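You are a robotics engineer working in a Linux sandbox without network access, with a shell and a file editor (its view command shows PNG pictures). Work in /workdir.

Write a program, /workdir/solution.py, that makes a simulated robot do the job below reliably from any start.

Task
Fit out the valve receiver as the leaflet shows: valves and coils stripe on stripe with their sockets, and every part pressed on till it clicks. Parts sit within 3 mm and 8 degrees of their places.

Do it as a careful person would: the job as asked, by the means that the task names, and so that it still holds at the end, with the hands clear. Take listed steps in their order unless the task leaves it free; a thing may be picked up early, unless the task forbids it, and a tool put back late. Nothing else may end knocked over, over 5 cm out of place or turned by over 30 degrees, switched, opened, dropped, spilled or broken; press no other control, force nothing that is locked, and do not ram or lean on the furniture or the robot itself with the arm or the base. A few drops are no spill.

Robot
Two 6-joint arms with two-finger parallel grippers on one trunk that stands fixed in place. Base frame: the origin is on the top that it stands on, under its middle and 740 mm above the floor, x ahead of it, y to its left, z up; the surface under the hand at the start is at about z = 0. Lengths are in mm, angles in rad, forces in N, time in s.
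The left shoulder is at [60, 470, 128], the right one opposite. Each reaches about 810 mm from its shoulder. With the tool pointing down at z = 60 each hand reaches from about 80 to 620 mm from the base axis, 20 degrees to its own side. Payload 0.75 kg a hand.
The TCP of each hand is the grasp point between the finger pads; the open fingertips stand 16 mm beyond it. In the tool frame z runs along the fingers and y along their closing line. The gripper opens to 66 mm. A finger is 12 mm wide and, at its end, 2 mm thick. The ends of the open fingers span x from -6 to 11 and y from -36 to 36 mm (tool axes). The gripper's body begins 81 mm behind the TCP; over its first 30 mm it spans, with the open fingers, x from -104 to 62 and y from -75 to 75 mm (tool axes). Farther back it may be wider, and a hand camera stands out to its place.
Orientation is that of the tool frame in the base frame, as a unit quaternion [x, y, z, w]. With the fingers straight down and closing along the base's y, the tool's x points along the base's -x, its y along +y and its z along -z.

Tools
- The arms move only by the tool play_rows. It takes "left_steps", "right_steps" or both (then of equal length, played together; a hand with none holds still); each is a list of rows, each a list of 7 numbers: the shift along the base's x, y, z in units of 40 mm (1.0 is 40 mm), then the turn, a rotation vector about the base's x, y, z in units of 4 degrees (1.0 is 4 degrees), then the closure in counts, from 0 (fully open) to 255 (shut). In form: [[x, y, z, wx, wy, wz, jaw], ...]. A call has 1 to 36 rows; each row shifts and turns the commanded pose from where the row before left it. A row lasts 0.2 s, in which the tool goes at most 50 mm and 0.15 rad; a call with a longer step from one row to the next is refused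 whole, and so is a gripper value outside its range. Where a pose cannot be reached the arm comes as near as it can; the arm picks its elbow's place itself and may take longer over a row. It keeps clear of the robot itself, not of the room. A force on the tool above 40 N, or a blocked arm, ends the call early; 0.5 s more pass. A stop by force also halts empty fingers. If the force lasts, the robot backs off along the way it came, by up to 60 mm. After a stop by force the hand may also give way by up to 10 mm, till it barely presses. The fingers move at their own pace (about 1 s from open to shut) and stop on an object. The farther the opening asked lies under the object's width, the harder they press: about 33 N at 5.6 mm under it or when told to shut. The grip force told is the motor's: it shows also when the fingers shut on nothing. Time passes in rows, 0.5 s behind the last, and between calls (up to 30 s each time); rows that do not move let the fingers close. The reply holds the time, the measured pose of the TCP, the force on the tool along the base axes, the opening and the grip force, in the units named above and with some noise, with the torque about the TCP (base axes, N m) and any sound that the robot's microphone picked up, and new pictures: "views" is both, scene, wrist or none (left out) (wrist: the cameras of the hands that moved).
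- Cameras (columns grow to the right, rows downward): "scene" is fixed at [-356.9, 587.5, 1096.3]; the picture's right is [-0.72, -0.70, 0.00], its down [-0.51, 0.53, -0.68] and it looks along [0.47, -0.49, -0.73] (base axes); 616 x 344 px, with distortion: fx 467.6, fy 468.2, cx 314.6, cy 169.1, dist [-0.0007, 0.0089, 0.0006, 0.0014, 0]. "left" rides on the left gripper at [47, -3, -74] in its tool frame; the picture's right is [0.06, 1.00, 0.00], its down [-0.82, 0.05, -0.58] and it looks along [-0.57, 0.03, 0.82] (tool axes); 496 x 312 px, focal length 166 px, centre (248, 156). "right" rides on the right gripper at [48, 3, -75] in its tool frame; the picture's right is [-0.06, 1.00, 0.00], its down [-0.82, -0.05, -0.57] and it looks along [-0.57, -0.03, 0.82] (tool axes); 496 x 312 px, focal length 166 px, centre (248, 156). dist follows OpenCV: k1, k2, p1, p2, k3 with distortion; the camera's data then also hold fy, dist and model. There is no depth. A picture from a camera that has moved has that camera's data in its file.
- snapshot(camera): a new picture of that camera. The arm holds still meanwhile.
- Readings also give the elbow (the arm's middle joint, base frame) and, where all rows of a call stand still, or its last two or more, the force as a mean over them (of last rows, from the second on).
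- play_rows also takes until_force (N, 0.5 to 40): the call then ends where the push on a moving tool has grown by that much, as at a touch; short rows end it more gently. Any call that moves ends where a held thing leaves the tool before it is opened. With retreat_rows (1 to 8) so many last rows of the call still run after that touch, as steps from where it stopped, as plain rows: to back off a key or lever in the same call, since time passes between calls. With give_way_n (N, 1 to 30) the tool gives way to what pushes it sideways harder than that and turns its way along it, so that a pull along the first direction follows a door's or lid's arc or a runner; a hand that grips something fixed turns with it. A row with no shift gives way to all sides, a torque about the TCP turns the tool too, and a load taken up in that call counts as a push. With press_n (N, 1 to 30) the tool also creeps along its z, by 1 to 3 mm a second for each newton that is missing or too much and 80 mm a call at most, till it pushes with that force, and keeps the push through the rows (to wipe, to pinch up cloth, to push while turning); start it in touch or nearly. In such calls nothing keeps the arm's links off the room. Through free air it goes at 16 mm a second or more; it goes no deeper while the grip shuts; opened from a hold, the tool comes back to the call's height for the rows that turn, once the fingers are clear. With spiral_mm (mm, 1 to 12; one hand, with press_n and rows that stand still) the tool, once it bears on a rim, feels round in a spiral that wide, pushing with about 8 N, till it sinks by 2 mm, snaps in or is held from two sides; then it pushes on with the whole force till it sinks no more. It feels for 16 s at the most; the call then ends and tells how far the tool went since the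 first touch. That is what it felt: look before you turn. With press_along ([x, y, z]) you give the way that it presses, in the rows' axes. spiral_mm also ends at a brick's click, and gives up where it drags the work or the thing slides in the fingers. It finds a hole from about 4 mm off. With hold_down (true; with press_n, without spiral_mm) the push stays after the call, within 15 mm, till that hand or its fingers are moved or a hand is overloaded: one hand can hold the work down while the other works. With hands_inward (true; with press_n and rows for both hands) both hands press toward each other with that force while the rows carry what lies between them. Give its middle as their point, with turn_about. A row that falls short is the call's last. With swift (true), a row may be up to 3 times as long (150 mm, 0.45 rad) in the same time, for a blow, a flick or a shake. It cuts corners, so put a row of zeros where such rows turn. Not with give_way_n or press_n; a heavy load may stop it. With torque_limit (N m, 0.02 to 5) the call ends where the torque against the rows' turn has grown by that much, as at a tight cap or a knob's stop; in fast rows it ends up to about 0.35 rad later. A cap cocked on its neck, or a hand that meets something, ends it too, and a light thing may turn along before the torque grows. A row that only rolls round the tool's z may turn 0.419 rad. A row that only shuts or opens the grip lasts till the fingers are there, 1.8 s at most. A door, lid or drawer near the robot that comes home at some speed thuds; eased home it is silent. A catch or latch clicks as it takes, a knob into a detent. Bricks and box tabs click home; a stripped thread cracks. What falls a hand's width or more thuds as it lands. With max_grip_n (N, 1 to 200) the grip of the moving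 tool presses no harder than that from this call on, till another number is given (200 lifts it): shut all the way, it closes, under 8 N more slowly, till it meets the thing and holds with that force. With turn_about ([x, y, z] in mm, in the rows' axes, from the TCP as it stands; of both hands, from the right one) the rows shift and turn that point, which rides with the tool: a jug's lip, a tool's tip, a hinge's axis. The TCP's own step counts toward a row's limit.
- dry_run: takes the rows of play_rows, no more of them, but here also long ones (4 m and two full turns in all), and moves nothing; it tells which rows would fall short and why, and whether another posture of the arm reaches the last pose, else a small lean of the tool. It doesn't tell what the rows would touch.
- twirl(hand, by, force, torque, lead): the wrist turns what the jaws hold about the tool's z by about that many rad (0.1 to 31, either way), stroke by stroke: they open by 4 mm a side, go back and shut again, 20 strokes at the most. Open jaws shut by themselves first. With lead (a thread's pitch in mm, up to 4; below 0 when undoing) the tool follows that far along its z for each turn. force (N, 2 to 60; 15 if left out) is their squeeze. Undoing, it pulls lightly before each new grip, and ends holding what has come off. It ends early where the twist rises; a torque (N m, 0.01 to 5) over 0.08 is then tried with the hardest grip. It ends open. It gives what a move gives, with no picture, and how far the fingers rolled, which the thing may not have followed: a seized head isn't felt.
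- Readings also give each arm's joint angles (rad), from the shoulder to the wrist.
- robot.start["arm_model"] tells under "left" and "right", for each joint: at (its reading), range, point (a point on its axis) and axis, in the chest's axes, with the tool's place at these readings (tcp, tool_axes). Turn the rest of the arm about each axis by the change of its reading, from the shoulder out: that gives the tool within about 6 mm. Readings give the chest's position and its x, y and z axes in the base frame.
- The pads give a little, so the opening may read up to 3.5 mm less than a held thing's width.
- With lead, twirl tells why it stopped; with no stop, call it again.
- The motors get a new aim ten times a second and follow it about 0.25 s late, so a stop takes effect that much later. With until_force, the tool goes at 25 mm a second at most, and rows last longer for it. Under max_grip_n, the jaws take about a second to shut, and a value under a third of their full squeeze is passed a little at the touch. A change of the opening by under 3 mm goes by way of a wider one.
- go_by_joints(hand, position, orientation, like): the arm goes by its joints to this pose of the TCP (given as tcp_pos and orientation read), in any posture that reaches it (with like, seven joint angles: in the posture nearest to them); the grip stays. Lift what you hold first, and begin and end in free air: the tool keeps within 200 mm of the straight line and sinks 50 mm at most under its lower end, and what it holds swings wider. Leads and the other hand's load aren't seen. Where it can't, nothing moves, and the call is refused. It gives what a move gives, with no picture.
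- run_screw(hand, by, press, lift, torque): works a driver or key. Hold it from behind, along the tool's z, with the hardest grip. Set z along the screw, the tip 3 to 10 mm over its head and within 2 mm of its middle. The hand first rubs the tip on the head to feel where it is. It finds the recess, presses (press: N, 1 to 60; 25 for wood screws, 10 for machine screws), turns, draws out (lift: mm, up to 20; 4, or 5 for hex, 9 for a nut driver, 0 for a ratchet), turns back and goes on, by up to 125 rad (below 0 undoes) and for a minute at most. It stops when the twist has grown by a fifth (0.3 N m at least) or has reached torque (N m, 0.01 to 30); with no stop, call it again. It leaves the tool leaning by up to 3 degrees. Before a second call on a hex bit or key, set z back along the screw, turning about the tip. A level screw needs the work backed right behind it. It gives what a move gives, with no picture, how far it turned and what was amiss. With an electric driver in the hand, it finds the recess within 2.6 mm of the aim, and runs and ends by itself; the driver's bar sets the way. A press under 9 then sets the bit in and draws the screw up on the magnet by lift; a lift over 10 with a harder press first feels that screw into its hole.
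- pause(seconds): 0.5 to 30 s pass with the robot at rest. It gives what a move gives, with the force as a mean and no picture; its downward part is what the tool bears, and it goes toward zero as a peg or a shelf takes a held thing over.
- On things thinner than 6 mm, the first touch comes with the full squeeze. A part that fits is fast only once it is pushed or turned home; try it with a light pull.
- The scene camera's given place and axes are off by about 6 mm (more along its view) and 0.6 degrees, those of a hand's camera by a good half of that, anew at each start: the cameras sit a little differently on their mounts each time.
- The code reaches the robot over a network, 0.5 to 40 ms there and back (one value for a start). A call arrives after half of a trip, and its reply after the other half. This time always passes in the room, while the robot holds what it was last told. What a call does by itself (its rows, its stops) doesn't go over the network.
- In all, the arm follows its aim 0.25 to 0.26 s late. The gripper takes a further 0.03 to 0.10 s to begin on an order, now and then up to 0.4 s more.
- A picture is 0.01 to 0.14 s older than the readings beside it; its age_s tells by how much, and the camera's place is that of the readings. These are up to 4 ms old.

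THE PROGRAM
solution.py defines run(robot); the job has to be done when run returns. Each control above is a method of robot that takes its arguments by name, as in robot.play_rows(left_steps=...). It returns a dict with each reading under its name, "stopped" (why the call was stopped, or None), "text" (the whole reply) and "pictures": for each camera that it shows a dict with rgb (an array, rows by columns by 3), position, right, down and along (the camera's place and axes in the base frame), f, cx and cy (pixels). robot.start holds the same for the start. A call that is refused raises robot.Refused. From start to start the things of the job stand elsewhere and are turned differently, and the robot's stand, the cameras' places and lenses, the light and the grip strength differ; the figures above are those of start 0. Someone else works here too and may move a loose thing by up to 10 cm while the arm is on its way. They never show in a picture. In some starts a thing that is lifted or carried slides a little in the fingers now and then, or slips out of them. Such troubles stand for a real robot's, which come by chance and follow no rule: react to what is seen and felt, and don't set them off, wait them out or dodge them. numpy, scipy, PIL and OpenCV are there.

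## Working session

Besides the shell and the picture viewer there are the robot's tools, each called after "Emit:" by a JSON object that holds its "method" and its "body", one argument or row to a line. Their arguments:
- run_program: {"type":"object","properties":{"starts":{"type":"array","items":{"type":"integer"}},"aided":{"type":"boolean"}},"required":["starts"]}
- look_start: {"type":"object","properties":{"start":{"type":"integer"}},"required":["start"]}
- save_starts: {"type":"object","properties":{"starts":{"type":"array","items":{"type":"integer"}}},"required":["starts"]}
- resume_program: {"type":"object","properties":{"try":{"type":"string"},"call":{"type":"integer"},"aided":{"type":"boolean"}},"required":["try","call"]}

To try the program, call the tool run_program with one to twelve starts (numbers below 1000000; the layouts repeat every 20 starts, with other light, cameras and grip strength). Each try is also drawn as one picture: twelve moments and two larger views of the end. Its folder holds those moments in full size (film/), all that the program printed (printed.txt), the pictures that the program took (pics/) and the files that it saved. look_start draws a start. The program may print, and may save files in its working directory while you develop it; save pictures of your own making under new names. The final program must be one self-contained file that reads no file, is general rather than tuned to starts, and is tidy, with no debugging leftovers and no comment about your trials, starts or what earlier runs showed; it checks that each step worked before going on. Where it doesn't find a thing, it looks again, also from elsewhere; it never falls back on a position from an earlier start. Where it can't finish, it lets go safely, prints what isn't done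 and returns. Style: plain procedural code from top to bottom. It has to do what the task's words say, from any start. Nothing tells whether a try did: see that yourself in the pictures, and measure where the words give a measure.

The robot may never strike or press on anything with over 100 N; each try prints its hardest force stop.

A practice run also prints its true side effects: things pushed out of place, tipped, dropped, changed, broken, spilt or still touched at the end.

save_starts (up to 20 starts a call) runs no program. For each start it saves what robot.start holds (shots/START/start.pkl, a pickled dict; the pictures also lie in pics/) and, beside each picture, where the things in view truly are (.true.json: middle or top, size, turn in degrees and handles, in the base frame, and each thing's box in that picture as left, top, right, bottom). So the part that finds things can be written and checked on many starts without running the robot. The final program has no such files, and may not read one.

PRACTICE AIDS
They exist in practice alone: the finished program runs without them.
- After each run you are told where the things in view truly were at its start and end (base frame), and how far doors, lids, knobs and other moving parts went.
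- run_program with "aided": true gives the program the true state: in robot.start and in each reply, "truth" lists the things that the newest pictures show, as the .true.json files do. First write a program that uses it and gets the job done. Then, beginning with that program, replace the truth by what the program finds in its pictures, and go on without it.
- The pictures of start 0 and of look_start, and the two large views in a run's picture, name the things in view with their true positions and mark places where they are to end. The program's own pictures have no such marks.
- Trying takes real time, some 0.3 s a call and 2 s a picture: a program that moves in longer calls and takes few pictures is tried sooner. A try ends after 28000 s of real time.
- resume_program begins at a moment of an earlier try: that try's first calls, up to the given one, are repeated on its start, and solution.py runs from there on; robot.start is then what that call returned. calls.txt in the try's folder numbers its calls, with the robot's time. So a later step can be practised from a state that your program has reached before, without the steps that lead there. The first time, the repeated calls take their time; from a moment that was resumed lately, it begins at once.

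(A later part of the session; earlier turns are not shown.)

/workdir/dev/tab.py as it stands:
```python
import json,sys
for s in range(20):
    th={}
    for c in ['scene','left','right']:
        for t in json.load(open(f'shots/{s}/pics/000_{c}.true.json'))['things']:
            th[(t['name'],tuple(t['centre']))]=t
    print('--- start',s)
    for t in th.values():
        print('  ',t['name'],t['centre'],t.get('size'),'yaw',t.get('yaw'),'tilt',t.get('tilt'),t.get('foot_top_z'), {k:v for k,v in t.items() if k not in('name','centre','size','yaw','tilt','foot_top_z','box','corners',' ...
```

View /workdir/v/m0.png

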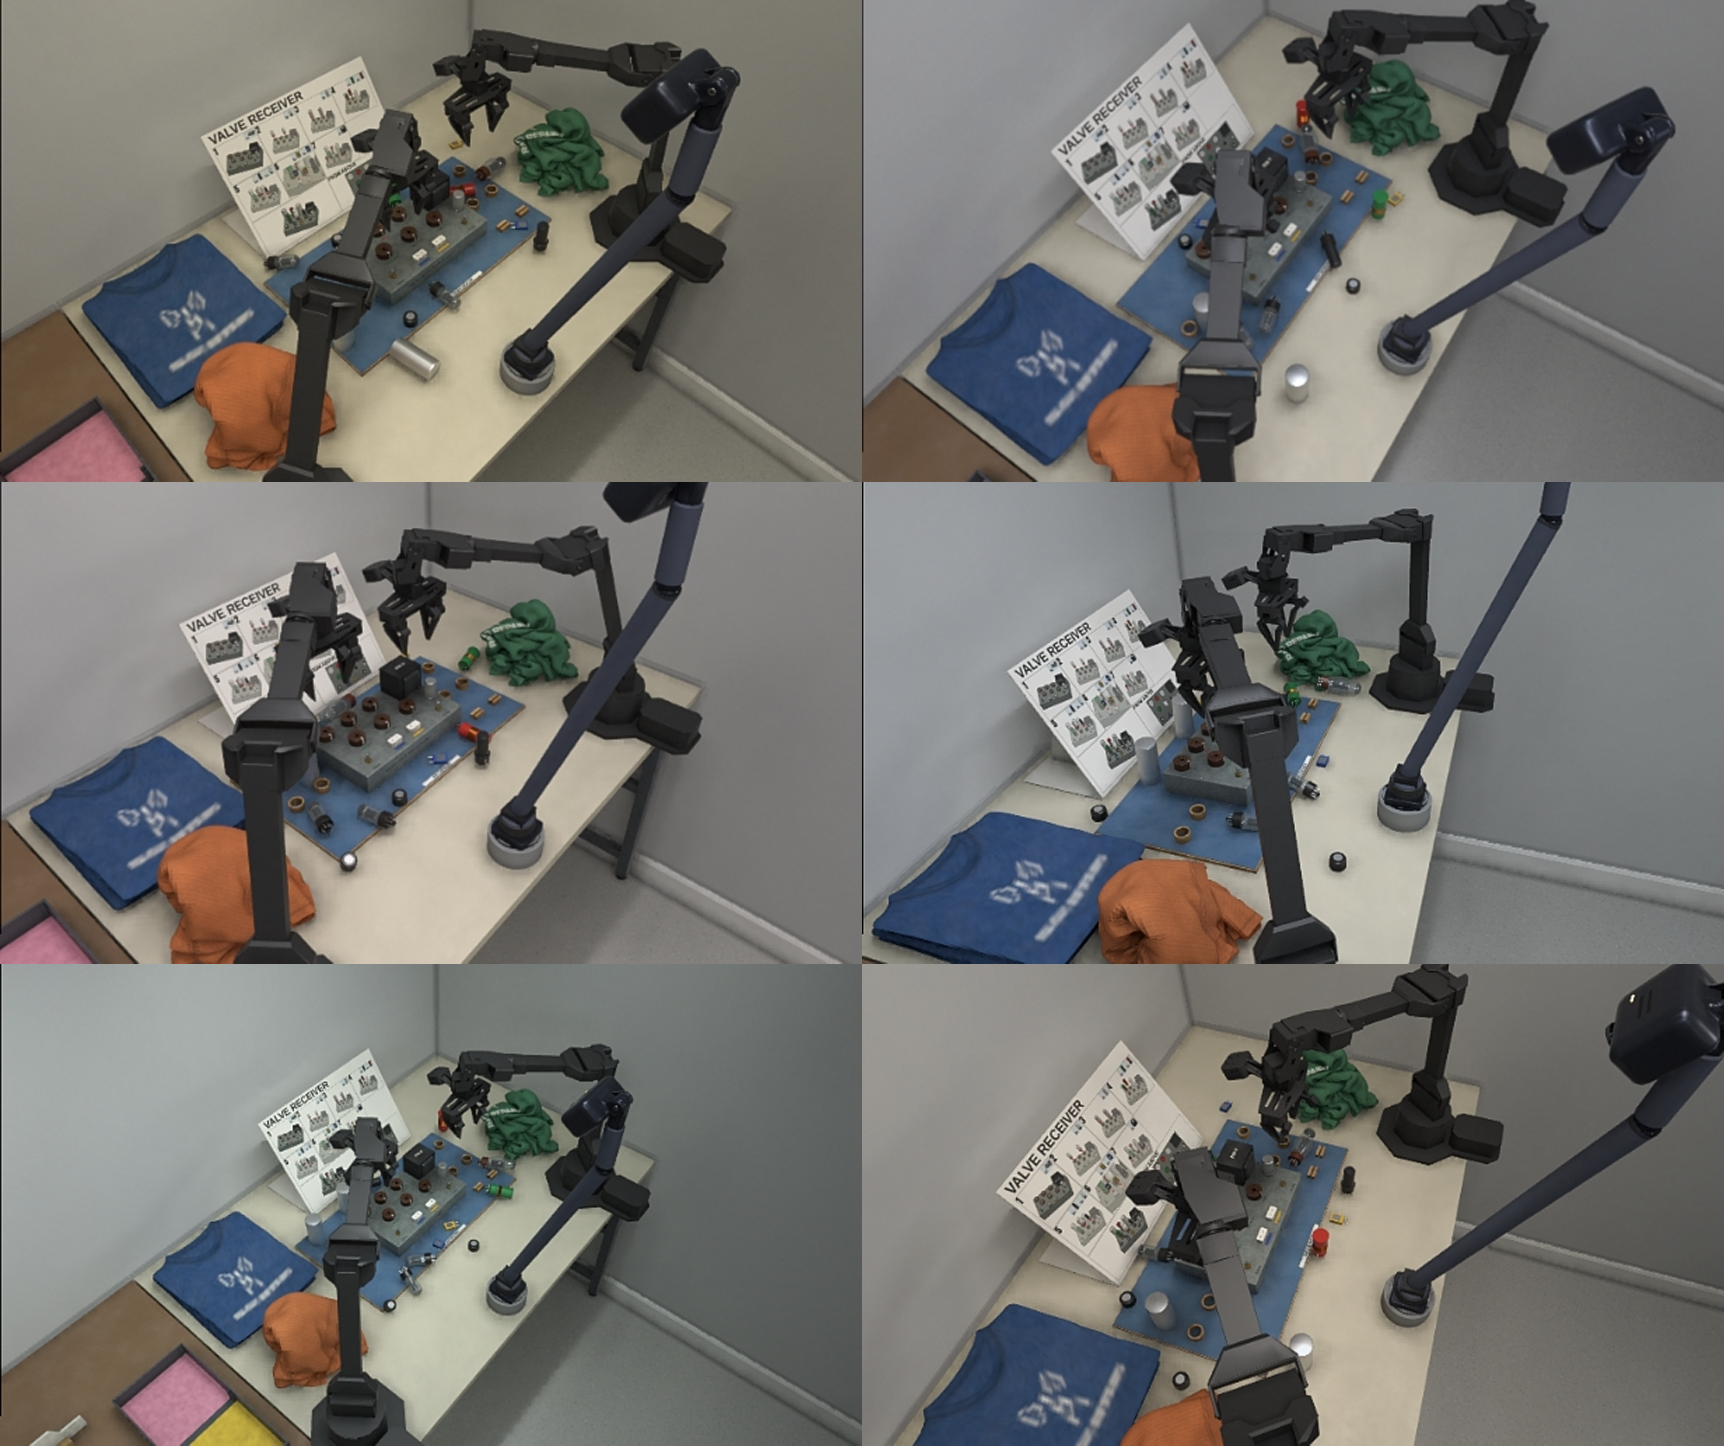

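```bash
cd /workdir; python3 dev/tab.py | sed 's/\.0//g' | grep -E "chassis|board|leaflet" | sort | uniq -c | sort -rn | head -30
cat > dev/tab2.py <<'E'
import json,collections
R=collections.defaultdict(list)
for s in range(20):
    th={}
    for c in ['scene','left','right']:
        for t in json.load(open(f'shots/{s}/pics/000_{c}.true.json'))['things']:
            th[(t['name'],tuple(t['centre']))]=t
    for t in th.values():
        if any(k in t['name'] for k in('valve','coil','crystal','can','knob')):
            R[t['name']].append('%d:(%d,%d,t%d)'%(s,t['centre'][0],t['centre'][1],t['tilt']))
for k,v in R.items(): print(k,' '.join(v))
E
python3 dev/tab2.py
cat > solution.py <<'E'
import numpy as np, os, sys, time
from scipy.spatial.transform import Rotation as Rot
def run(robot):
    print(os.getcwd(), sys.version, [a for a in dir(robot) if not a.startswith('_')])
    st=dict(robot.start)
    cmd={h:(np.array(st[h+'_tcp_pos']),Rot.from_quat(st[h+'_orientation'])) for h in('left','right')}
    def go(h,p,R,jaw=0,views='wrist'):
        p0,R0=cmd[h]; d=np.array(p)-p0; w=(R*R0.inv()).as_rotvec()
        n=int(max(1,np.ceil(np.linalg.norm(d)/30),np.ceil(np.linalg.norm(w)/0.1)))
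        rows=[list(d/n/40)+list(np.degrees(w)/n/4)+[jaw] for i in range(n)]+[[0]*6+[jaw]]*2
        t=time.time()
        r=robot.play_rows(**{h+'_steps':rows},views=views)
        cmd[h]=(np.array(p,float),R)
        print(h,'cmd',p,'got',r[h+'_tcp_pos'],'rot err',np.degrees((Rot.from_quat(r[h+'_orientation'])*R.inv()).as_rotvec()).round(1),r['stopped'],r[h+'_ft_force'],r['time'],round(time.time()-t,2))
        return r
    D=Rot.from_quat([0,1,0,0])
    def ori(pitch,yaw=0): return Rot.from_euler('z',yaw,degrees=True)*Rot.from_euler('y',-pitch,degrees=True)*D
    go('right',[330,-330,280],ori(0),views='none')
    r=go('left',[450,60,260],ori(20))
    print(r['text']); print(r.keys())
    go('left',[560,60,240],ori(35))
    go('left',[560,-60,240],ori(35))
    go('left',[560,60,150],ori(35))
    go('left',[560,-60,150],ori(35))
    go('left',[380,-20,180],ori(0))
    go('left',[380,-20,130],ori(-20))
    go('left',[300,20,110],ori(0))
    go('left',[300,200,250],ori(0),views='none')
    go('right',[450,-200,260],ori(20),views='none')
    go('right',[560,-180,240],ori(35))
    go('right',[560,-180,170],ori(35))
    go('right',[450,-200,260],ori(20),views='both')
E
```

```text
     18    receiver chassis [374, -64, 65] [290, 176, 112] yaw -90 tilt 0 [9, 121] 
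     16    blue work board [374, -64, 13] [580, 320, 25] yaw -90 tilt 0 [0, 25] 
      7    receiver leaflet [659, -64, 133] [420, 193, 265] yaw -90 tilt 0 [0, 265] 
      1    receiver leaflet [668, -28, 133] [420, 193, 265] yaw -90 tilt 0 [0, 265] 
      1    receiver leaflet [666, -62, 133] [420, 193, 265] yaw -90 tilt 0 [0, 265] 
      1    receiver leaflet [661, -69, 133] [420, 193, 265] yaw -90 tilt 0 [0, 265] 
      1    receiver leaflet [656, -56, 133] [420, 193, 265] yaw -89 tilt 0 [0, 265] 
      1    receiver leaflet [655, -67, 133] [420, 193, 265] yaw -92 tilt 0 [0, 265] 
small valve 0:(541,170,t77) 0:(228,-11,t92) 1:(254,83,t91) 1:(282,146,t91) 2:(305,188,t91) 2:(227,119,t92) 3:(267,129,t91) 3:(204,-5,t76) 4:(233,54,t91) 4:(211,121,t108) 5:(255,199,t91) 5:(517,62,t92) 6:(207,5,t105) 6:(228,154,t92) 7:(183,-43,t0) 7:(222,184,t91) 8:(214,49,t90) 8:(240,-139,t91) 9:(221,74,t91) 9:(523,-78,t92) 10:(501,128,t91) 10:(220,201,t90) 11:(223,81,t91) 11:(305,214,t91) 12:(146,45,t92) 12:(549,-85,t92) 13:(490,112,t91) 13:(499,-119,t91) 14:(141,119,t92) 14:(272,179,t91) 15:(467,169,t91) 15:(154,129,t92) 16:(217,14,t92) 16:(451,136,t91) 17:(200,285,t92) 17:(451,122,t91) 18:(231,-46,t92) 18:(290,247,t0) 19:(321,279,t92) 19:(202,104,t0)
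tall valve 0:(420,-370,t102) 1:(419,-324,t86) 2:(512,-55,t84) 3:(237,-411,t100) 4:(284,-348,t84) 5:(318,-303,t86) 6:(174,-310,t85) 7:(239,-168,t84) 8:(506,-148,t84) 9:(500,-347,t84) 10:(485,-351,t84) 11:(216,-192,t80) 12:(445,-369,t96) 13:(311,-340,t84) 14:(281,-282,t83) 15:(526,-374,t91) 16:(447,-344,t84) 17:(304,-329,t84) 18:(518,-258,t80) 19:(506,-126,t84)
black metal valve 0:(176,-260,t0) 1:(233,-111,t96) 2:(176,-136,t0) 3:(496,-404,t0) 4:(526,-50,t95) 5:(184,-230,t0) 6:(477,-373,t0) 7:(489,-271,t95) 8:(299,-316,t95) 9:(187,-257,t0) 10:(544,-333,t0) 11:(550,-326,t0) 12:(550,-325,t0) 14:(207,-219,t106) 15:(509,-164,t95) 16:(531,-292,t106) 17:(525,-161,t94) 18:(315,-291,t95) 19:(543,-372,t0)
red coil 0:(419,-252,t89) 1:(474,-382,t0) 2:(236,-180,t91) 3:(480,-252,t1) 4:(512,-383,t0) 5:(197,-54,t0) 6:(98,-216,t89) 7:(524,9,t91) 8:(195,-21,t0) 9:(308,-331,t89) 10:(222,-13,t88) 11:(207,8,t99) 12:(245,-71,t89) 13:(236,-257,t97) 14:(374,-334,t1) 15:(203,-10,t0) 16:(438,-230,t79) 17:(229,-137,t89) 18:(248,43,t89) 19:(179,-83,t0)
green coil 0:(514,-135,t91) 1:(195,-249,t0) 2:(420,-402,t89) 3:(327,-324,t89) 4:(219,-268,t103) 5:(522,-207,t88) 6:(331,-288,t89) 7:(184,-272,t0) 8:(418,-357,t87) 9:(402,-262,t89) 10:(313,-382,t89) 11:(532,-391,t0) 12:(177,-59,t0) 13:(504,-15,t89) 14:(227,-87,t88) 15:(320,-327,t91) 16:(547,-368,t0) 17:(557,-364,t0) 18:(517,-442,t89) 19:(469,-281,t89)
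blue crystal 0:(250,-278,t90) 1:(504,-21,t90) 2:(247,-80,t90) 3:(192,-119,t90) 4:(228,-20,t90) 5:(555,-398,t90) 6:(530,-295,t90) 7:(352,-397,t69) 8:(535,-379,t90) 9:(203,30,t90) 10:(404,-355,t90) 11:(185,-307,t90) 12:(192,-304,t90) 13:(264,-186,t90) 14:(448,-388,t90) 15:(425,-293,t90) 17:(215,-79,t90) 18:(515,-13,t90) 19:(210,-349,t107)
yellow crystal 0:(559,-398,t90) 1:(183,-316,t90) 3:(531,-252,t90) 4:(247,-92,t90) 5:(180,-150,t90) 6:(154,-257,t90) 7:(490,-335,t90) 8:(244,-314,t90) 9:(174,-93,t90) 10:(231,28,t90) 11:(188,-91,t90) 12:(378,-388,t90) 13:(533,-247,t90) 14:(528,-294,t90) 15:(408,-326,t90) 16:(194,-84,t90) 17:(193,-363,t90) 18:(222,-292,t90) 19:(221,-170,t90)
screening can 0:(292,202,t0) 0:(162,135,t90) 1:(347,158,t0) 1:(127,180,t0) 2:(472,191,t0) 2:(406,127,t0) 3:(508,53,t0) 3:(515,-119,t0) 4:(496,174,t0) 4:(512,45,t0) 5:(434,186,t0) 5:(163,176,t0) 6:(430,190,t0) 6:(522,108,t0) 7:(497,158,t0) 7:(520,74,t0) 8:(278,125,t0) 8:(472,122,t0) 9:(612,182,t0) 9:(508,7,t0) 10:(519,3,t0) 10:(437,155,t0) 11:(520,14,t0) 11:(512,121,t0) 12:(557,189,t0) 12:(488,152,t0) 13:(431,197,t0) 13:(295,141,t0) 14:(522,198,t0) 14:(449,145,t0) 15:(301,131,t0) 15:(503,21,t0) 16:(243,259,t0) 16:(238,144,t0) 17:(336,272,t89) 17:(163,3,t89) 18:(401,151,t0) 18:(500,158,t0) 19:(588,202,t89) 19:(249,46,t0)
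fluted knob 0:(235,78,t0) 0:(504,44,t0) 1:(151,-67,t0) 1:(501,37,t0) 2:(230,54,t0) 2:(197,221,t20) 3:(85,167,t0) 3:(552,176,t0) 4:(160,-76,t0) 4:(206,207,t30) 5:(359,280,t0) 5:(525,171,t0) 6:(134,153,t0) 6:(222,-93,t0) 7:(171,77,t0) 7:(291,175,t0) 8:(133,37,t0) 8:(205,245,t0) 9:(110,133,t0) 9:(247,-37,t0) 10:(351,252,t0) 10:(222,-78,t0) 11:(223,197,t0) 11:(107,12,t0) 12:(241,219,t0) 12:(315,122,t0) 13:(198,229,t0) 13:(151,-90,t0) 14:(519,-38,t0) 14:(116,-18,t0) 15:(196,229,t0) 15:(225,-182,t0) 16:(176,0,t0) 17:(514,2,t0) 17:(504,136,t0) 18:(197,103,t0) 18:(216,-103,t0) 19:(145,84,t0) 19:(515,-2,t0)
```

Emit:
{"method": "run_program", "body": {
  "starts": [0],
  "aided": true
}}

```text
start 0: the program ran to its end; ended at 25 s after 14 calls; force stops 0; side effects: none; picture: runs/002_start0/film.png
truly, at the start (base frame, mm): small valve middle [541.0, 170.0, 21.0], turned -74.0 degrees; small valve middle [228.0, -11.0, 24.0], turned -87.0 degrees; tall valve middle [420.0, -370.0, 24.0], turned 71.0 degrees; black metal valve middle [176.0, -260.0, 42.0], turned 109.0 degrees; red coil middle [419.0, -252.0, 25.0], turned -32.0 degrees; green coil middle [514.0, -135.0, 24.0], turned 57.0 degrees; blue crystal middle [250.0, -278.0, 14.0], turned -48.0 degrees; yellow crystal middle [559.0, -398.0, 5.0], turned -17.0 degrees; screening can middle [292.0, 202.0, 56.0], turned 109.0 degrees; fluted knob middle [235.0, 78.0, 20.0], turned 1.0 degrees; screening can middle [162.0, 135.0, 20.0], turned 98.0 degrees; fluted knob middle [504.0, 44.0, 20.0], turned -80.0 degrees; receiver chassis middle [374.0, -64.0, 65.0], turned -90.0 degrees; blue work board middle [374.0, -64.0, 13.0], turned -90.0 degrees; green t-shirt middle [328.0, -518.0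, 42.0], its own corners (two of the hem, then the upper outer ends) [[292.0, -397.0, 2.0], [195.0, -551.0, 11.0], [265.0, -576.0, 11.0], [342.0, -465.0, 1.0]], the middle of its top edge [277.0, -623.0, 8.0], 12% lying open; receiver leaflet middle [668.0, -28.0, 133.0], turned -90.0 degrees
truly, at the end (base frame, mm): small valve middle [541.0, 170.0, 21.0], turned -74.0 degrees; small valve middle [228.0, -11.0, 24.0], turned -87.0 degrees; tall valve middle [420.0, -370.0, 24.0], turned 71.0 degrees; black metal valve middle [176.0, -260.0, 42.0], turned 109.0 degrees; red coil middle [419.0, -252.0, 25.0], turned -32.0 degrees; green coil middle [514.0, -135.0, 24.0], turned 57.0 degrees; blue crystal middle [250.0, -278.0, 14.0], turned -48.0 degrees; yellow crystal middle [559.0, -398.0, 5.0], turned -17.0 degrees; screening can middle [292.0, 202.0, 56.0], turned 109.0 degrees; fluted knob middle [235.0, 78.0, 20.0], turned 1.0 degrees; screening can middle [162.0, 135.0, 20.0], turned 98.0 degrees; fluted knob middle [504.0, 44.0, 20.0], turned -80.0 degrees; orange t-shirt middle [278.0, 398.0, 51.0], its own corners (two of the hem, then the upper outer ends) [[279.0, 484.0, 1.0], [250.0, 446.0, 2.0], [187.0, 320.0, 1.0], [208.0, 464.0, 1.0]], the middle of its top edge [241.0, 344.0, 77.0], 11% lying open; receiver chassis middle [374.0, -64.0, 65.0], turned -90.0 degrees; blue work board middle [374.0, -64.0, 13.0], turned -90.0 degrees; receiver leaflet middle [668.0, -28.0, 133.0], turned -90.0 degrees
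0.1
left_joint angles: [0.939, 0.784, 0.0, 0.257, -0.236, 1.922, 0.831]
left_elbow: [210.3, 265.6, 299.2]
left hand out of reach, approached as far as the arm can: row 5 (row 5: the arm is stretched; short by 5.0 mm and 0.0 rad)
right_tcp_pos: [333.7, -328.3, 278.1]
right_orientation: [0.0, 1.0, 0.0, -0.004]
right_ft_force: [4.9, 2.6, 1.9]
right_ft_torque: [0.05, -0.15, -0.03]
right_gripper_width: 66.2
right_grasp_force: 0.0
right_joint angles: [0.475, -0.154, 0.0, 1.576, 0.003, 1.726, 0.475]
right_elbow: [69.0, -465.3, 434.7]
left joints allow a turn about the tool's z of: [3.84, -2.094]
chest position: [-0.2, 0.2, 128.1]
chest axes: [[1.0, 0.0, 0.0], [0.0, 1.0, 0.0], [0.0, 0.0, 1.0]]
dict_keys(['stopped', 'text', 'time', 'left_tcp_pos', 'left_orientation', 'left_ft_force', 'left_ft_torque', 'left_gripper_width', 'left_grasp_force', 'left_joint angles', 'left_elbow', 'left hand out of reach, approached as far as the arm can', 'right_tcp_pos', 'right_orientation', 'right_ft_force', 'right_ft_torque', 'right_gripper_width', 'right_grasp_force', 'right_joint angles', 'right_elbow', "left joints allow a turn about the tool's z of", 'chest position', 'chest axes', 'truth', 'pictures'])
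left cmd [560, 60, 240] got [443.2, 57.0, 253.3] rot err [-0.5 15.4 -0.4] None [0.0, -0.5, 0.9] 4.6 0.91
left cmd [560, -60, 240] got [443.6, 56.6, 250.4] rot err [-0.2 15.5 -0.5] None [0.1, 0.3, 0.2] 5.3 0.94
left cmd [560, 60, 150] got [443.0, 177.3, 153.5] rot err [ 0.2 15.9 -0.2] None [5.5, -6.3, 0.6] 7.4 1.83
left cmd [560, -60, 150] got [440.4, 57.6, 159.1] rot err [-0.2 15.4 -0.8] None [-6.3, 7.6, -2.7] 9.2 1.31
left cmd [380, -20, 180] got [266.5, 95.8, 186.2] rot err [ 0.3 15.1  0.3] None [4.3, -7.8, 0.6] 11.5 2.14
left cmd [380, -20, 130] got [261.9, 98.6, 144.4] rot err [-0.4 14.7  0.6] None [-4.5, 3.6, -1.4] 13.3 1.4
left cmd [300, 20, 110] got [183.5, 139.3, 119.8] rot err [ 0.2 15.3  0. ] None [3.1, -7.1, 0.4] 15.0 1.83
left cmd [300, 200, 250] got [183.3, 316.3, 261.7] rot err [-0.3 15.6  0.1] None [0.1, -0.1, -3.4] 17.6 2.06
right cmd [450, -200, 260] got [448.9, -202.1, 258.5] rot err [-0.2  0.5  0.2] None [-4.1, -4.1, -3.3] 19.8 1.46
right cmd [560, -180, 240] got [558.7, -179.2, 236.9] rot err [-0.2  0.7  0.4] None [-6.0, -5.6, -2.1] 21.5 1.23
right cmd [560, -180, 170] got [559.3, -179.2, 167.5] rot err [-0.1  0.4  0.4] None [2.9, 2.0, 1.8] 23.1 1.23
right cmd [450, -200, 260] got [451.9, -199.5, 248.8] rot err [-0.8  0.8 -0. ] None [1.5, 1.2, -1.9] 25.0 2.0
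```

```bash
cd /workdir; ls runs/002_start0 runs/002_start0/pics; head -c 2500 runs/002_start0/printed.txt; cat runs/002_start0/calls.txt | cut -c1-200
```

```text
runs/002_start0:
calls.txt
film
film.png
pics
printed.txt
solution.py

runs/002_start0/pics:
000_left.json
000_left.png
000_right.json
000_right.png
000_scene.json
000_scene.png
002_left.json
002_left.png
003_left.json
003_left.png
004_left.json
004_left.png
006_left.json
006_left.png
007_left.json
007_left.png
008_left.json
008_left.png
010_left.json
010_left.png
011_left.json
011_left.png
015_right.json
015_right.png
016_right.json
016_right.png
018_right.json
018_right.png
018_scene.json
018_scene.png
/workdir/runs/002_start0 3.13.15 (main, Aug  5 2026, 12:25:43) [GCC 15.3.0] ['Refused', 'start']
right cmd [330, -330, 280] got [333.9, -328.2, 278.0] rot err [0.  0.5 0. ] None [4.7, 1.4, 2.2] 1.8 1.33
left cmd [450, 60, 260] got [417.3, 55.4, 258.8] rot err [-0.2  4.  -0.4] None [-2.0, 4.7, -1.5] 3.6 1.76
time: 3.6
left_tcp_pos: [417.3, 55.4, 258.8]
left_orientation: [0.003, 0.99, -0.002, 0.139]
left_ft_force: [-2.0, 4.7, -1.5]
left_ft_torque: [-0.16, -0.08, -0.1]
left_gripper_width: 65.9
left_grasp_force: 0.1
left_joint angles: [0.939, 0.784, 0.0, 0.257, -0.236, 1.922, 0.831]
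left_elbow: [210.3, 265.6, 299.2]
left hand out of reach, approached as far as the arm can: row 5 (row 5: the arm is stretched; short by 5.0 mm and 0.0 rad)
right_tcp_pos: [333.7, -328.3, 278.1]
right_orientation: [0.0, 1.0, 0.0, -0.004]
right_ft_force: [4.9, 2.6, 1.9]
right_ft_torque: [0.05, -0.15, -0.03]
right_gripper_width: 66.2
right_grasp_force: 0.0
right_joint angles: [0.475, -0.154, 0.0, 1.576, 0.003, 1.726, 0.475]
right_elbow: [69.0, -465.3, 434.7]
left joints allow a turn about the tool's z of: [3.84, -2.094]
chest position: [-0.2, 0.2, 128.1]
chest axes: [[1.0, 0.0, 0.0], [0.0, 1.0, 0.0], [0.0, 0.0, 1.0]]
dict_keys(['stopped', 'text', 'time', 'left_tcp_pos', 'left_orientation', 'left_ft_force', 'left_ft_torque', 'left_gripper_width', 'left_grasp_force', 'left_joint angles', 'left_elbow', 'left hand out of reach, approached as far as the arm can', 'right_tcp_pos', 'right_orientation', 'right_ft_force', 'right_ft_torque', 'right_gripper_width', 'right_grasp_force', 'right_joint angles', 'right_elbow', "left joints allow a turn about the tool's z of", 'chest position', 'chest axes', 'truth', 'pictures'])
left cmd [560, 60, 240] got [443.2, 57.0, 253.3] rot err [-0.5 15.4 -0.4] None [0.0, -0.5, 0.9] 4.6 0.91
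left cmd [560, -60, 240] got [443.6, 56.6, 250.4] rot err [-0.2 15.5 -0.5] None [0.1, 0.3, 0.2] 5.3 0.94
left cmd [560, 60, 150] got [443.0, 177.3, 153.5] rot err [ 0.2 15.9 -0.2] None [5.5, -6.3, 0.6] 7.4 1.83
left cmd [560, -60, 150] got [440.4, 57.6, 159.1] rot err [-0.2 15.4 -0.8] None [-6.3, 7.6, -2.7] 9.2 1.31
left cmd [380, -20, 180] got [266.5, 95.8, 186.2] rot err [ 0.3 15.1  0.3] None [4.3, -7.8, 0.6] 11.5 2.14
left cmd [380, -20, 130] got [261.9, 98.6, 144.4] rot err [-0.4 14.7  0.6] None [-4.5, 3.6, -1.4] 13.3 1.4
left cmd [300, 20, 110] got [183.5, 139.3, 119.8] rot err [ 0.2 15.3  0. ] None [3.1, -7.1, 0.4] 15.0 1.83
left cmd [300, 200, 250] got [183.3, 316.1 1.8 s play_rows
2 3.6 s play_rows
3 4.6 s play_rows
4 5.3 s play_rows
5 7.4 s play_rows
6 9.2 s play_rows
7 11.5 s play_rows
8 13.3 s play_rows
9 15.0 s play_rows
10 17.6 s play_rows
11 19.8 s play_rows
12 21.5 s play_rows
13 23.1 s play_rows
14 25.0 s play_rows
```

View /workdir/runs/002_start0/film.png

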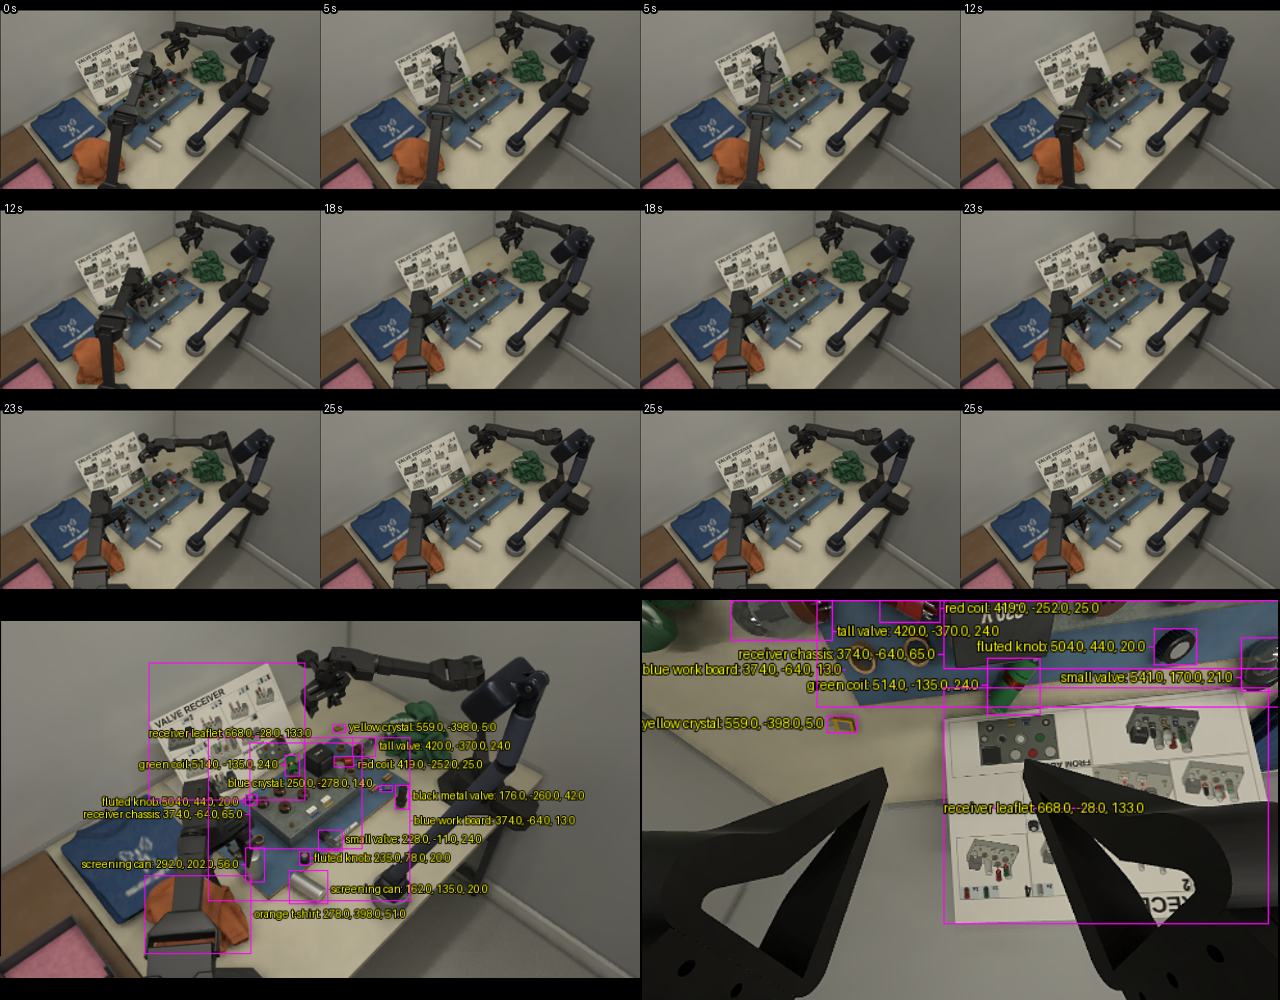

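```bash
cd /workdir; cat > dev/kin0.py <<'E'
import pickle,numpy as np
from scipy.spatial.transform import Rotation as Rot
np.set_printoptions(precision=3,suppress=True,linewidth=150)
for s in (0,1,2,7):
  d=pickle.load(open(f'shots/{s}/start.pkl','rb'))
  print(s,d['chest position'],d['chest axes'],d['left_tcp_pos'],d['right_tcp_pos'])
  for h in('left','right'):
    m=d['arm_model'][h]
    P=np.array(m['point']);A=np.array(m['axis']);q=np.array(m['at'])
    # bring to zero configuration
    p=np.array(m['tcp']);R=np.array(m['tool_axes']).T
    P=P.copy();A=A.copy()
    for j in range(7):
        if j==2: continue
        r=Rot.from_rotvec(-A[j]/np.linalg.norm(A[j])*q[j])
        for k in range(j+1,7):
            P[k]=P[j]+r.apply(P[k]-P[j]);A[k]=r.apply(A[k])
        p=P[j]+r.apply(p-P[j]);R=r.as_matrix()@R
    if s<2: print(h);print(np.c_[P,A]);print(p);print(R)
    c=d['pictures'][h];Rt=Rot.from_quat(d[h+'_orientation']).as_matrix()
    print(h,'cam',Rt.T@(c['position']-d[h+'_tcp_pos']),Rt.T@c['right'],Rt.T@c['along'],c['f'],c['cx'],c['cy'],c.get('dist'))
  c=d['pictures']['scene'];print({k:v for k,v in c.items() if k!='rgb'})
E
python3 dev/kin0.py; python3 - <<'E'
import cv2,numpy as np
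a=[cv2.resize(cv2.imread(f'/workdir/runs/002_start0/pics/{n}.png')[::-1,::-1],None,fx=2,fy=2,interpolation=cv2.INTER_CUBIC) for n in ('015_right','016_right','008_left','010_left')]
cv2.imwrite('/workdir/v/a.png',np.vstack([np.hstack(a[:2]),np.hstack(a[2:])]))
E
```

```text
0 [-0.2, 0.2, 128.1] [[1.0, 0.0, 0.0], [0.0, 1.0, 0.0], [0.0, 0.0, 1.0]] [286.3, 36.1, 248.6] [347.6, -231.2, 250.7]
left
[[ 60.    470.    -48.      0.      0.     -1.   ]
 [ 60.    470.      0.     -0.      1.      0.   ]
 [ 60.    470.      0.      0.      0.      0.   ]
 [119.511 470.041 300.056  -0.      1.      0.   ]
 [119.531 469.961 500.062   0.      0.     -1.   ]
 [119.541 470.033 600.067  -0.      1.     -0.   ]
 [119.575 469.96  704.784  -0.     -0.     -1.   ]]
[119.448 469.999 799.798]
[[ 1.     0.001 -0.001]
 [-0.001  1.     0.   ]
 [ 0.001  0.     1.   ]]
left cam [ 47.656  -3.801 -73.488] [0.062 0.998 0.001] [-0.574  0.035  0.818] 166.0 248.0 156.0 None
right
[[  60.    -470.     -48.       0.       0.       1.   ]
 [  60.    -470.      -0.      -0.       1.       0.   ]
 [  60.    -470.      -0.       0.       0.       0.   ]
 [ 119.537 -470.009  300.081   -0.       1.       0.   ]
 [ 119.51  -469.998  500.066   -0.      -0.       1.   ]
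 [ 119.549 -470.025  600.092    0.       1.       0.   ]
 [ 119.512 -469.963  704.803   -0.       0.       1.   ]]
[ 119.429 -469.986  799.812]
[[ 1.    -0.001 -0.001]
 [ 0.001  1.     0.   ]
 [ 0.001  0.     1.   ]]
right cam [ 48.832   2.599 -74.138] [-0.059  0.998  0.002] [-0.574 -0.035  0.818] 166.0 248.0 156.0 None
{'position': array([-356.9,  587.5, 1096.3]), 'right': array([-0.717, -0.698,  0.   ]), 'down': array([-0.511,  0.525, -0.68 ]), 'along': array([ 0.474, -0.487, -0.733]), 'f': 467.6, 'cx': 314.6, 'cy': 169.1, 'fy': 468.2, 'dist': array([-0.001,  0.009,  0.001,  0.001,  0.   ]), 'model': 'radial', 'age_s': 0.116}
1 [-0.2, 0.0, 128.0] [[1.0, 0.0004, 0.0], [-0.0004, 1.0, 0.0], [0.0, 0.0, 1.0]] [269.4, 103.5, 292.8] [287.6, -206.1, 295.6]
left
[[ 60.    470.    -48.      0.      0.     -1.   ]
 [ 60.    470.      0.      0.      1.      0.   ]
 [ 60.    470.      0.      0.      0.      0.   ]
 [119.544 469.996 300.056   0.      1.     -0.   ]
 [119.515 469.98  500.063   0.     -0.     -1.   ]
 [119.482 470.065 600.007   0.      1.     -0.   ]
 [119.439 470.041 704.722   0.      0.     -1.   ]]
[119.411 470.053 799.736]
[[ 1.     0.001 -0.001]
 [-0.001  1.    -0.   ]
 [ 0.001  0.     1.   ]]
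left cam [ 48.582  -2.442 -74.653] [ 0.06   0.998 -0.   ] [-0.574  0.035  0.818] 166.0 248.0 156.0 None
right
[[  60.    -470.     -48.       0.       0.       1.   ]
 [  60.    -470.       0.      -0.       1.       0.   ]
 [  60.    -470.       0.       0.       0.       0.   ]
 [ 119.588 -470.026  300.043   -0.       1.       0.   ]
 [ 119.6   -469.95   500.016    0.       0.       1.   ]
 [ 119.662 -469.95   600.023    0.       1.      -0.   ]
 [ 119.66  -470.006  704.73     0.       0.       1.   ]]
[ 119.593 -470.009  799.736]
[[ 1.    -0.001 -0.001]
 [ 0.001  1.     0.   ]
 [ 0.001 -0.     1.   ]]
right cam [ 47.579   3.894 -74.254] [-0.061  0.998  0.001] [-0.574 -0.036  0.818] 166.0 248.0 156.0 None
{'position': array([-114. ,  530.5, 1183.9]), 'right': array([-0.84 , -0.542,  0.   ]), 'down': array([-0.455,  0.705, -0.545]), 'along': array([ 0.295, -0.458, -0.839]), 'f': 467.6, 'cx': 314.6, 'cy': 169.1, 'fy': 468.2, 'dist': array([-0.001,  0.009,  0.001,  0.001,  0.   ]), 'model': 'radial', 'age_s': 0.063}
2 [0.1, 0.0, 128.0] [[1.0, 0.0004, 0.0], [-0.0004, 1.0, 0.0], [0.0, 0.0, 1.0]] [334.3, 113.3, 272.3] [331.7, -120.1, 249.1]
left cam [ 48.483  -2.54  -74.742] [ 0.061  0.998 -0.   ] [-0.574  0.035  0.818] 166.0 248.0 156.0 None
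right cam [ 47.872   3.989 -74.571] [-0.061  0.998  0.   ] [-0.574 -0.035  0.818] 166.0 248.0 156.0 None
{'position': array([-385.8,  674.9,  918.8]), 'right': array([-0.766, -0.643,  0.   ]), 'down': array([-0.405,  0.482, -0.777]), 'along': array([ 0.499, -0.595, -0.629]), 'f': 467.6, 'cx': 314.6, 'cy': 169.1, 'fy': 468.2, 'dist': array([-0.001,  0.009,  0.001,  0.001,  0.   ]), 'model': 'radial', 'age_s': 0.134}
7 [0.1, -0.2, 128.1] [[1.0, 0.0, 0.0], [0.0, 1.0, 0.0], [0.0, 0.0, 1.0]] [300.8, 469.7, 324.5] [270.9, -319.5, 355.2]
left cam [ 48.943  -2.647 -74.527] [ 0.06   0.998 -0.001] [-0.574  0.035  0.818] 166.0 248.0 156.0 None
right cam [ 48.188   4.099 -74.452] [-0.06   0.998 -0.001] [-0.572 -0.034  0.819] 166.0 248.0 156.0 None
{'position': array([ 31.3, 548.2, 960.9]), 'right': array([-0.932, -0.363,  0.   ]), 'down': array([-0.294,  0.754, -0.587]), 'along': array([ 0.213, -0.547, -0.809]), 'f': 358.1, 'cx': 314.6, 'cy': 169.1, 'fy': 358.6, 'dist': array([-0.001,  0.009,  0.001,  0.001,  0.   ]), 'model': 'radial', 'age_s': 0.053}
```

View /workdir/v/a.png

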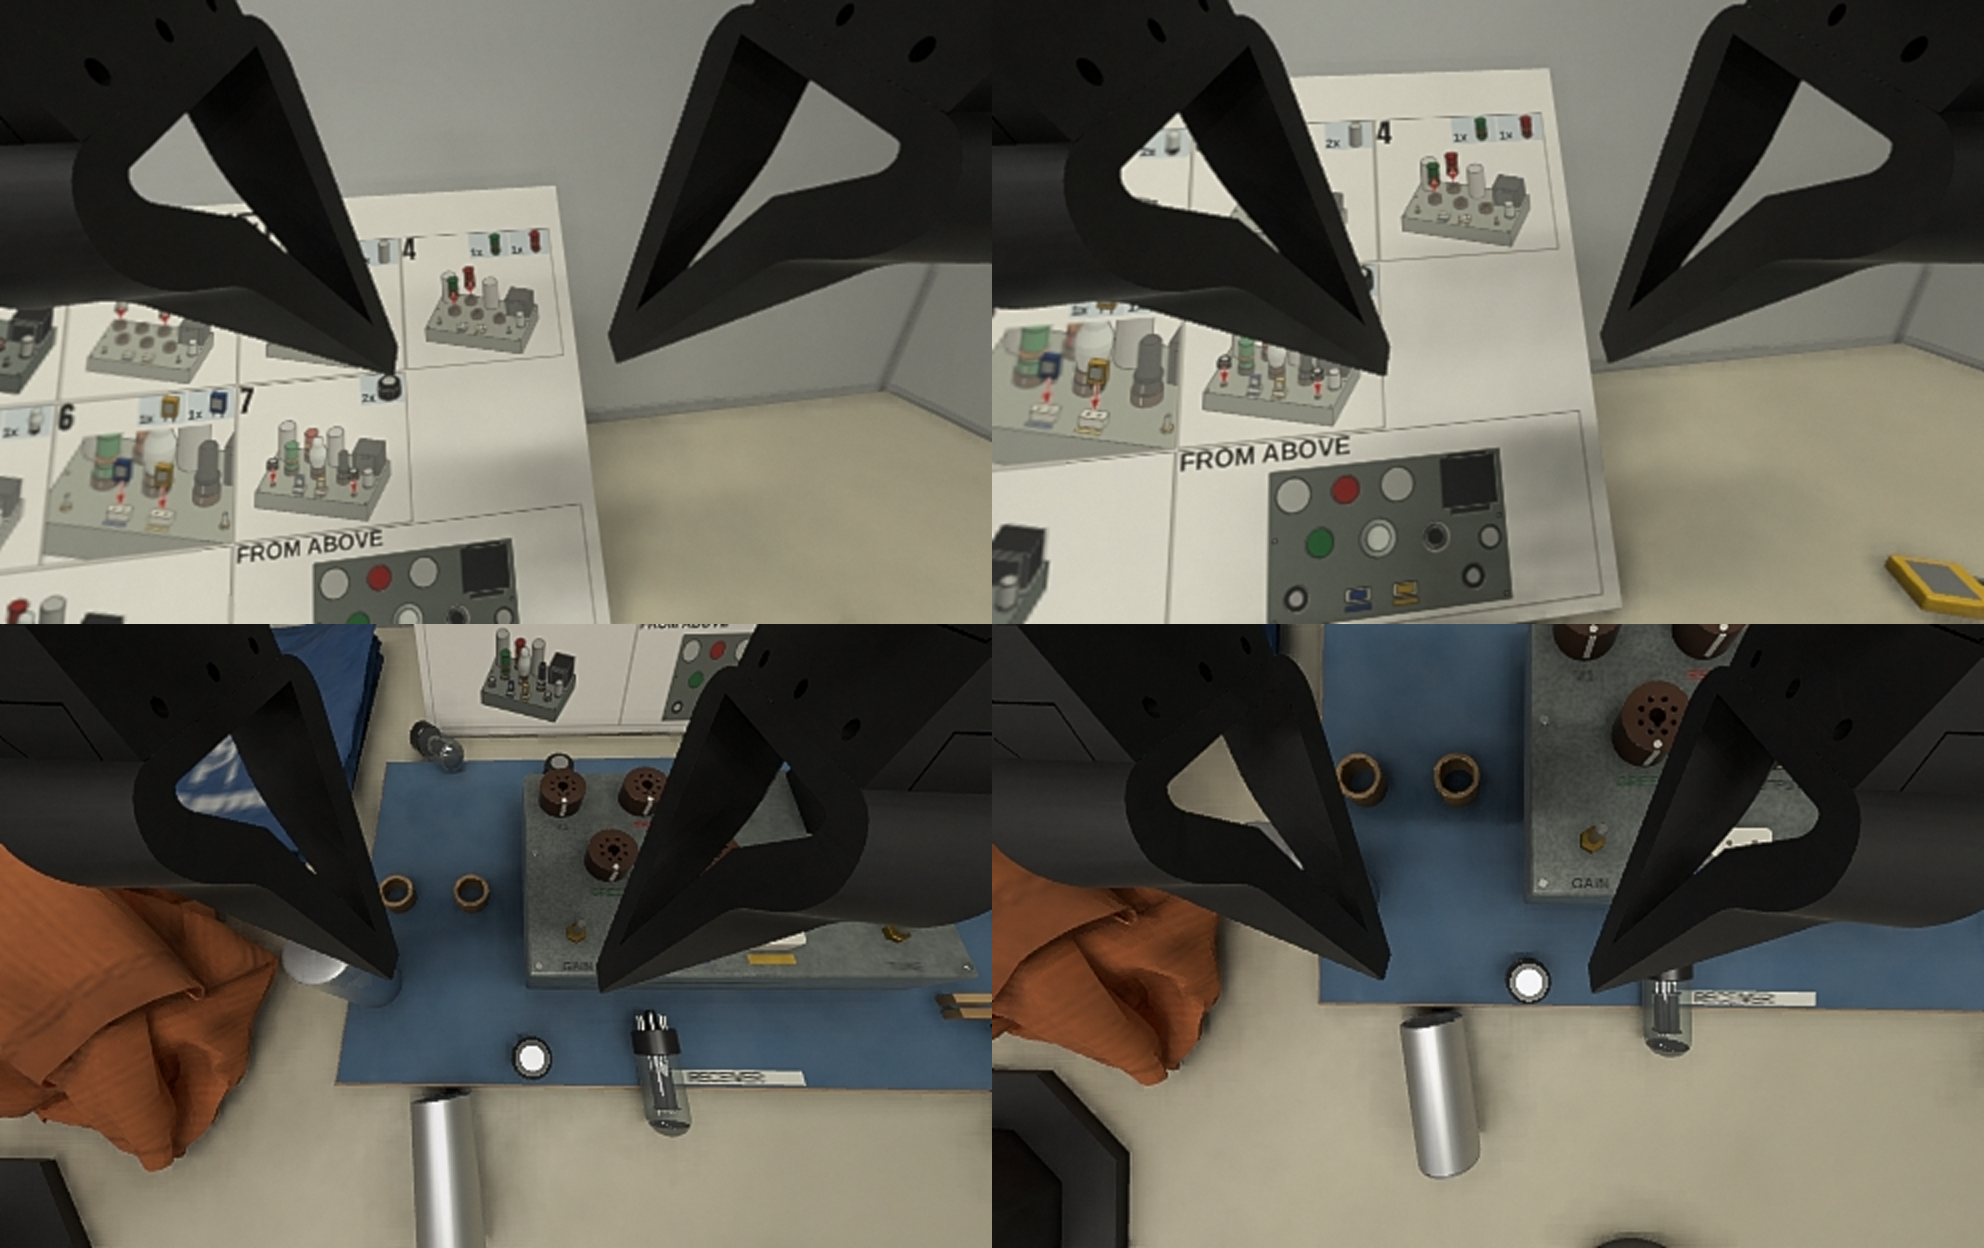

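```bash
cd /workdir
cat > dev/base.py <<'E'
import numpy as np, pickle, time, cv2
from scipy.spatial.transform import Rotation as Rot
np.set_printoptions(precision=2,suppress=True,linewidth=160)
SH={'left':np.array([60.,470,128]),'right':np.array([60.,-470,128])}
L1=np.hypot(59.55,300);A0=np.arctan2(59.55,300);L2=300.;L3=199.75
LO=np.array([-3.054,-1.815,0.27,-3.054,-1.832,-3.054]);HI=np.array([3.054,1.221,3.1,3.054,2.199,3.054])
def Rz(a): c,s=np.cos(a),np.sin(a); return np.array([[c,-s,0],[s,c,0],[0,0,1]])
def Ry(a): c,s=np.cos(a),np.sin(a); return np.array([[c,0,s],[0,1,0],[-s,0,c]])
def Rx(a): c,s=np.cos(a),np.sin(a); return np.array([[1,0,0],[0,c,-s],[0,s,c]])
def T(R,p): M=np.eye(4);M[:3,:3]=R;M[:3,3]=p;return M
def fk(h,q):
    R=Rz(q[0])@Ry(q[1]);p=SH[h]+R@[59.55,0,300];R=R@Ry(q[2]);p=p+R@[0,0,L2]
    R=R@Rz(q[3])@Ry(q[4])@Rz(q[5]);return T(R,p+R@[0,0,L3])
def ik(h,M,flip=False):
    w=M[:3,3]-L3*M[:3,2]-SH[h];r=np.hypot(w[0],w[1]);d=np.linalg.norm(w)
    c=(d*d-L1*L1-L2*L2)/(2*L1*L2)
    if abs(c)>1: return None
    e=np.arccos(c);q0=np.arctan2(w[1],w[0]);q1=np.arctan2(r,w[2])-np.arctan2(L2*np.sin(e),L1+L2*np.cos(e))-A0;q2=e+A0
    W=(Rz(q0)@Ry(q1+q2)).T@M[:3,:3]
    b=np.arccos(np.clip(W[2,2],-1,1));a=np.arctan2(W[1,2],W[0,2]);c=np.arctan2(W[2,1],-W[2,0])
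    if flip: a,b,c=a-np.sign(a)*np.pi,-b,c-np.sign(c)*np.pi
    q=np.array([q0,q1,q2,a,b,c])
    return q if np.all(q>=LO) and np.all(q<=HI) else None
def joints(r,h):
    q=np.array(r[h+'_joint angles'])[[0,1,3,4,5,6]]
    if h=='left': q=q*[-1,1,1,-1,1,-1]
    return q
def pose(r,h): return T(Rot.from_quat(r[h+'_orientation']).as_matrix(),r[h+'_tcp_pos'])
DOWN=np.diag([-1.,1,-1])
def ori(az,pitch,roll=0): return Rz(np.radians(az))@Ry(-np.radians(pitch))@DOWN@Rz(np.radians(roll))
def camT(p): return T(np.c_[p['right'],p['down'],p['along']],p['position'])
class Log:
    def __init__(s,robot): s.r=robot;s.start=robot.start;s.Refused=robot.Refused;s.f=open('log.pkl','wb');s.put('start',{},robot.start)
    def put(s,n,k,r): pickle.dump((n,k,dict(r)),s.f);s.f.flush()
    def __getattr__(s,n):
        def f(**k):
            r=getattr(s.r,n)(**k);s.put(n,k,r);return r
        return f
def readlog(d):
    out=[];f=open(d+'/log.pkl','rb')
    while True:
        try: out.append(pickle.load(f))
        except EOFError: return out
class Arms:
    def __init__(s,robot):
        s.r=robot;s.last=robot.start;s.cmd={h:pose(robot.start,h) for h in SH};s.jaw={h:0 for h in SH}
    def rows(s,h,path):
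        rows=[];M=s.cmd[h]
        for N in path:
            rows.append(list((N[:3,3]-M[:3,3])/40)+list(np.degrees(Rot.from_matrix(N[:3,:3]@M[:3,:3].T).as_rotvec())/4)+[s.jaw[h]]);M=N
        s.cmd[h]=M;return rows
    def play(s,h,path,**k):
        rows=s.rows(h,path)
        for i in range(0,len(rows),36):
            kk=dict(k)
            if i+36<len(rows): kk.pop('views',None)
            s.last=s.r.play_rows(**{h+'_steps':rows[i:i+36]},**kk)
            if s.last['stopped'] or any('reach' in x for x in s.last): print('STOP',s.last['stopped'],[ (x,s.last[x]) for x in s.last if 'reach' in x])
        return s.last
    def line(s,h,M,step=35,rest=1,**k):
        A=s.cmd[h];d=M[:3,3]-A[:3,3];w=Rot.from_matrix(M[:3,:3]@A[:3,:3].T).as_rotvec()
        n=int(max(1,np.ceil(np.linalg.norm(d)/step),np.ceil(np.linalg.norm(w)/0.12)))
        return s.play(h,[T(Rot.from_rotvec(w*i/n).as_matrix()@A[:3,:3],A[:3,3]+d*i/n) for i in range(1,n+1)]+[M]*rest,**k)
    def joint(s,h,M,rest=1,**k):
        q0=ik(h,s.cmd[h]);q1=ik(h,M)
        if q1 is None: print('no ik',M[:3,3]);return None
        n=1
        while True:
            P=[fk(h,q0+(q1-q0)*i/n) for i in range(n+1)]
            if all(np.linalg.norm(a[:3,3]-b[:3,3])<45 and Rot.from_matrix(a[:3,:3]@b[:3,:3].T).magnitude()<0.14 for a,b in zip(P,P[1:])):break
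            n+=1
        return s.play(h,P[1:]+[M]*rest,**k)
E
cat > solution.py <<'E'
import sys; sys.path.insert(0,'/workdir/dev')
from base import *
def run(robot):
    robot=Log(robot);A=Arms(robot);rng=np.random.default_rng(1)
    A.joint('left',T(ori(-20,0),[280,330,280]))
    for h,o,s in(('right','left',1),('left','right',-1)):
        n=0
        while n<22:
            az=s*rng.uniform(-20,80);pitch=rng.uniform(-10,40);roll=rng.uniform(-25,25) if n%3 else rng.uniform(-150,150)
            R=ori(az,pitch,roll)
            tgt=np.array([374,-64,50])+rng.uniform(-1,1,3)*[60,110,0]
            dist=rng.uniform(170,300)
            C=tgt-R@np.array([-0.45,0,0.89])*dist
            p=C-R@[48,0,-74]
            M=T(R,p)
            if p[2]<165 or p[0]>500 or ik(h,M) is None: continue
            q0=ik(h,A.cmd[h]);q1=ik(h,M)
            if min(fk(h,q0+(q1-q0)*t)[2,3] for t in np.linspace(0,1,9))<160: continue
            A.joint(h,M,views='wrist');n+=1
        M=T(ori(s*40,25),[400,-s*30-40,190]);A.joint(h,M)
        for ax in range(3):
            for d in [1]*8+[-1]*8:
                M=M.copy();M[ax,3]+=d*1.5;A.line(h,M,rest=0)
        A.joint(h,T(ori(s*20,0),[280,-s*330,280]))
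    robot.snapshot(camera='scene')
E
```

```text
(no output)
```

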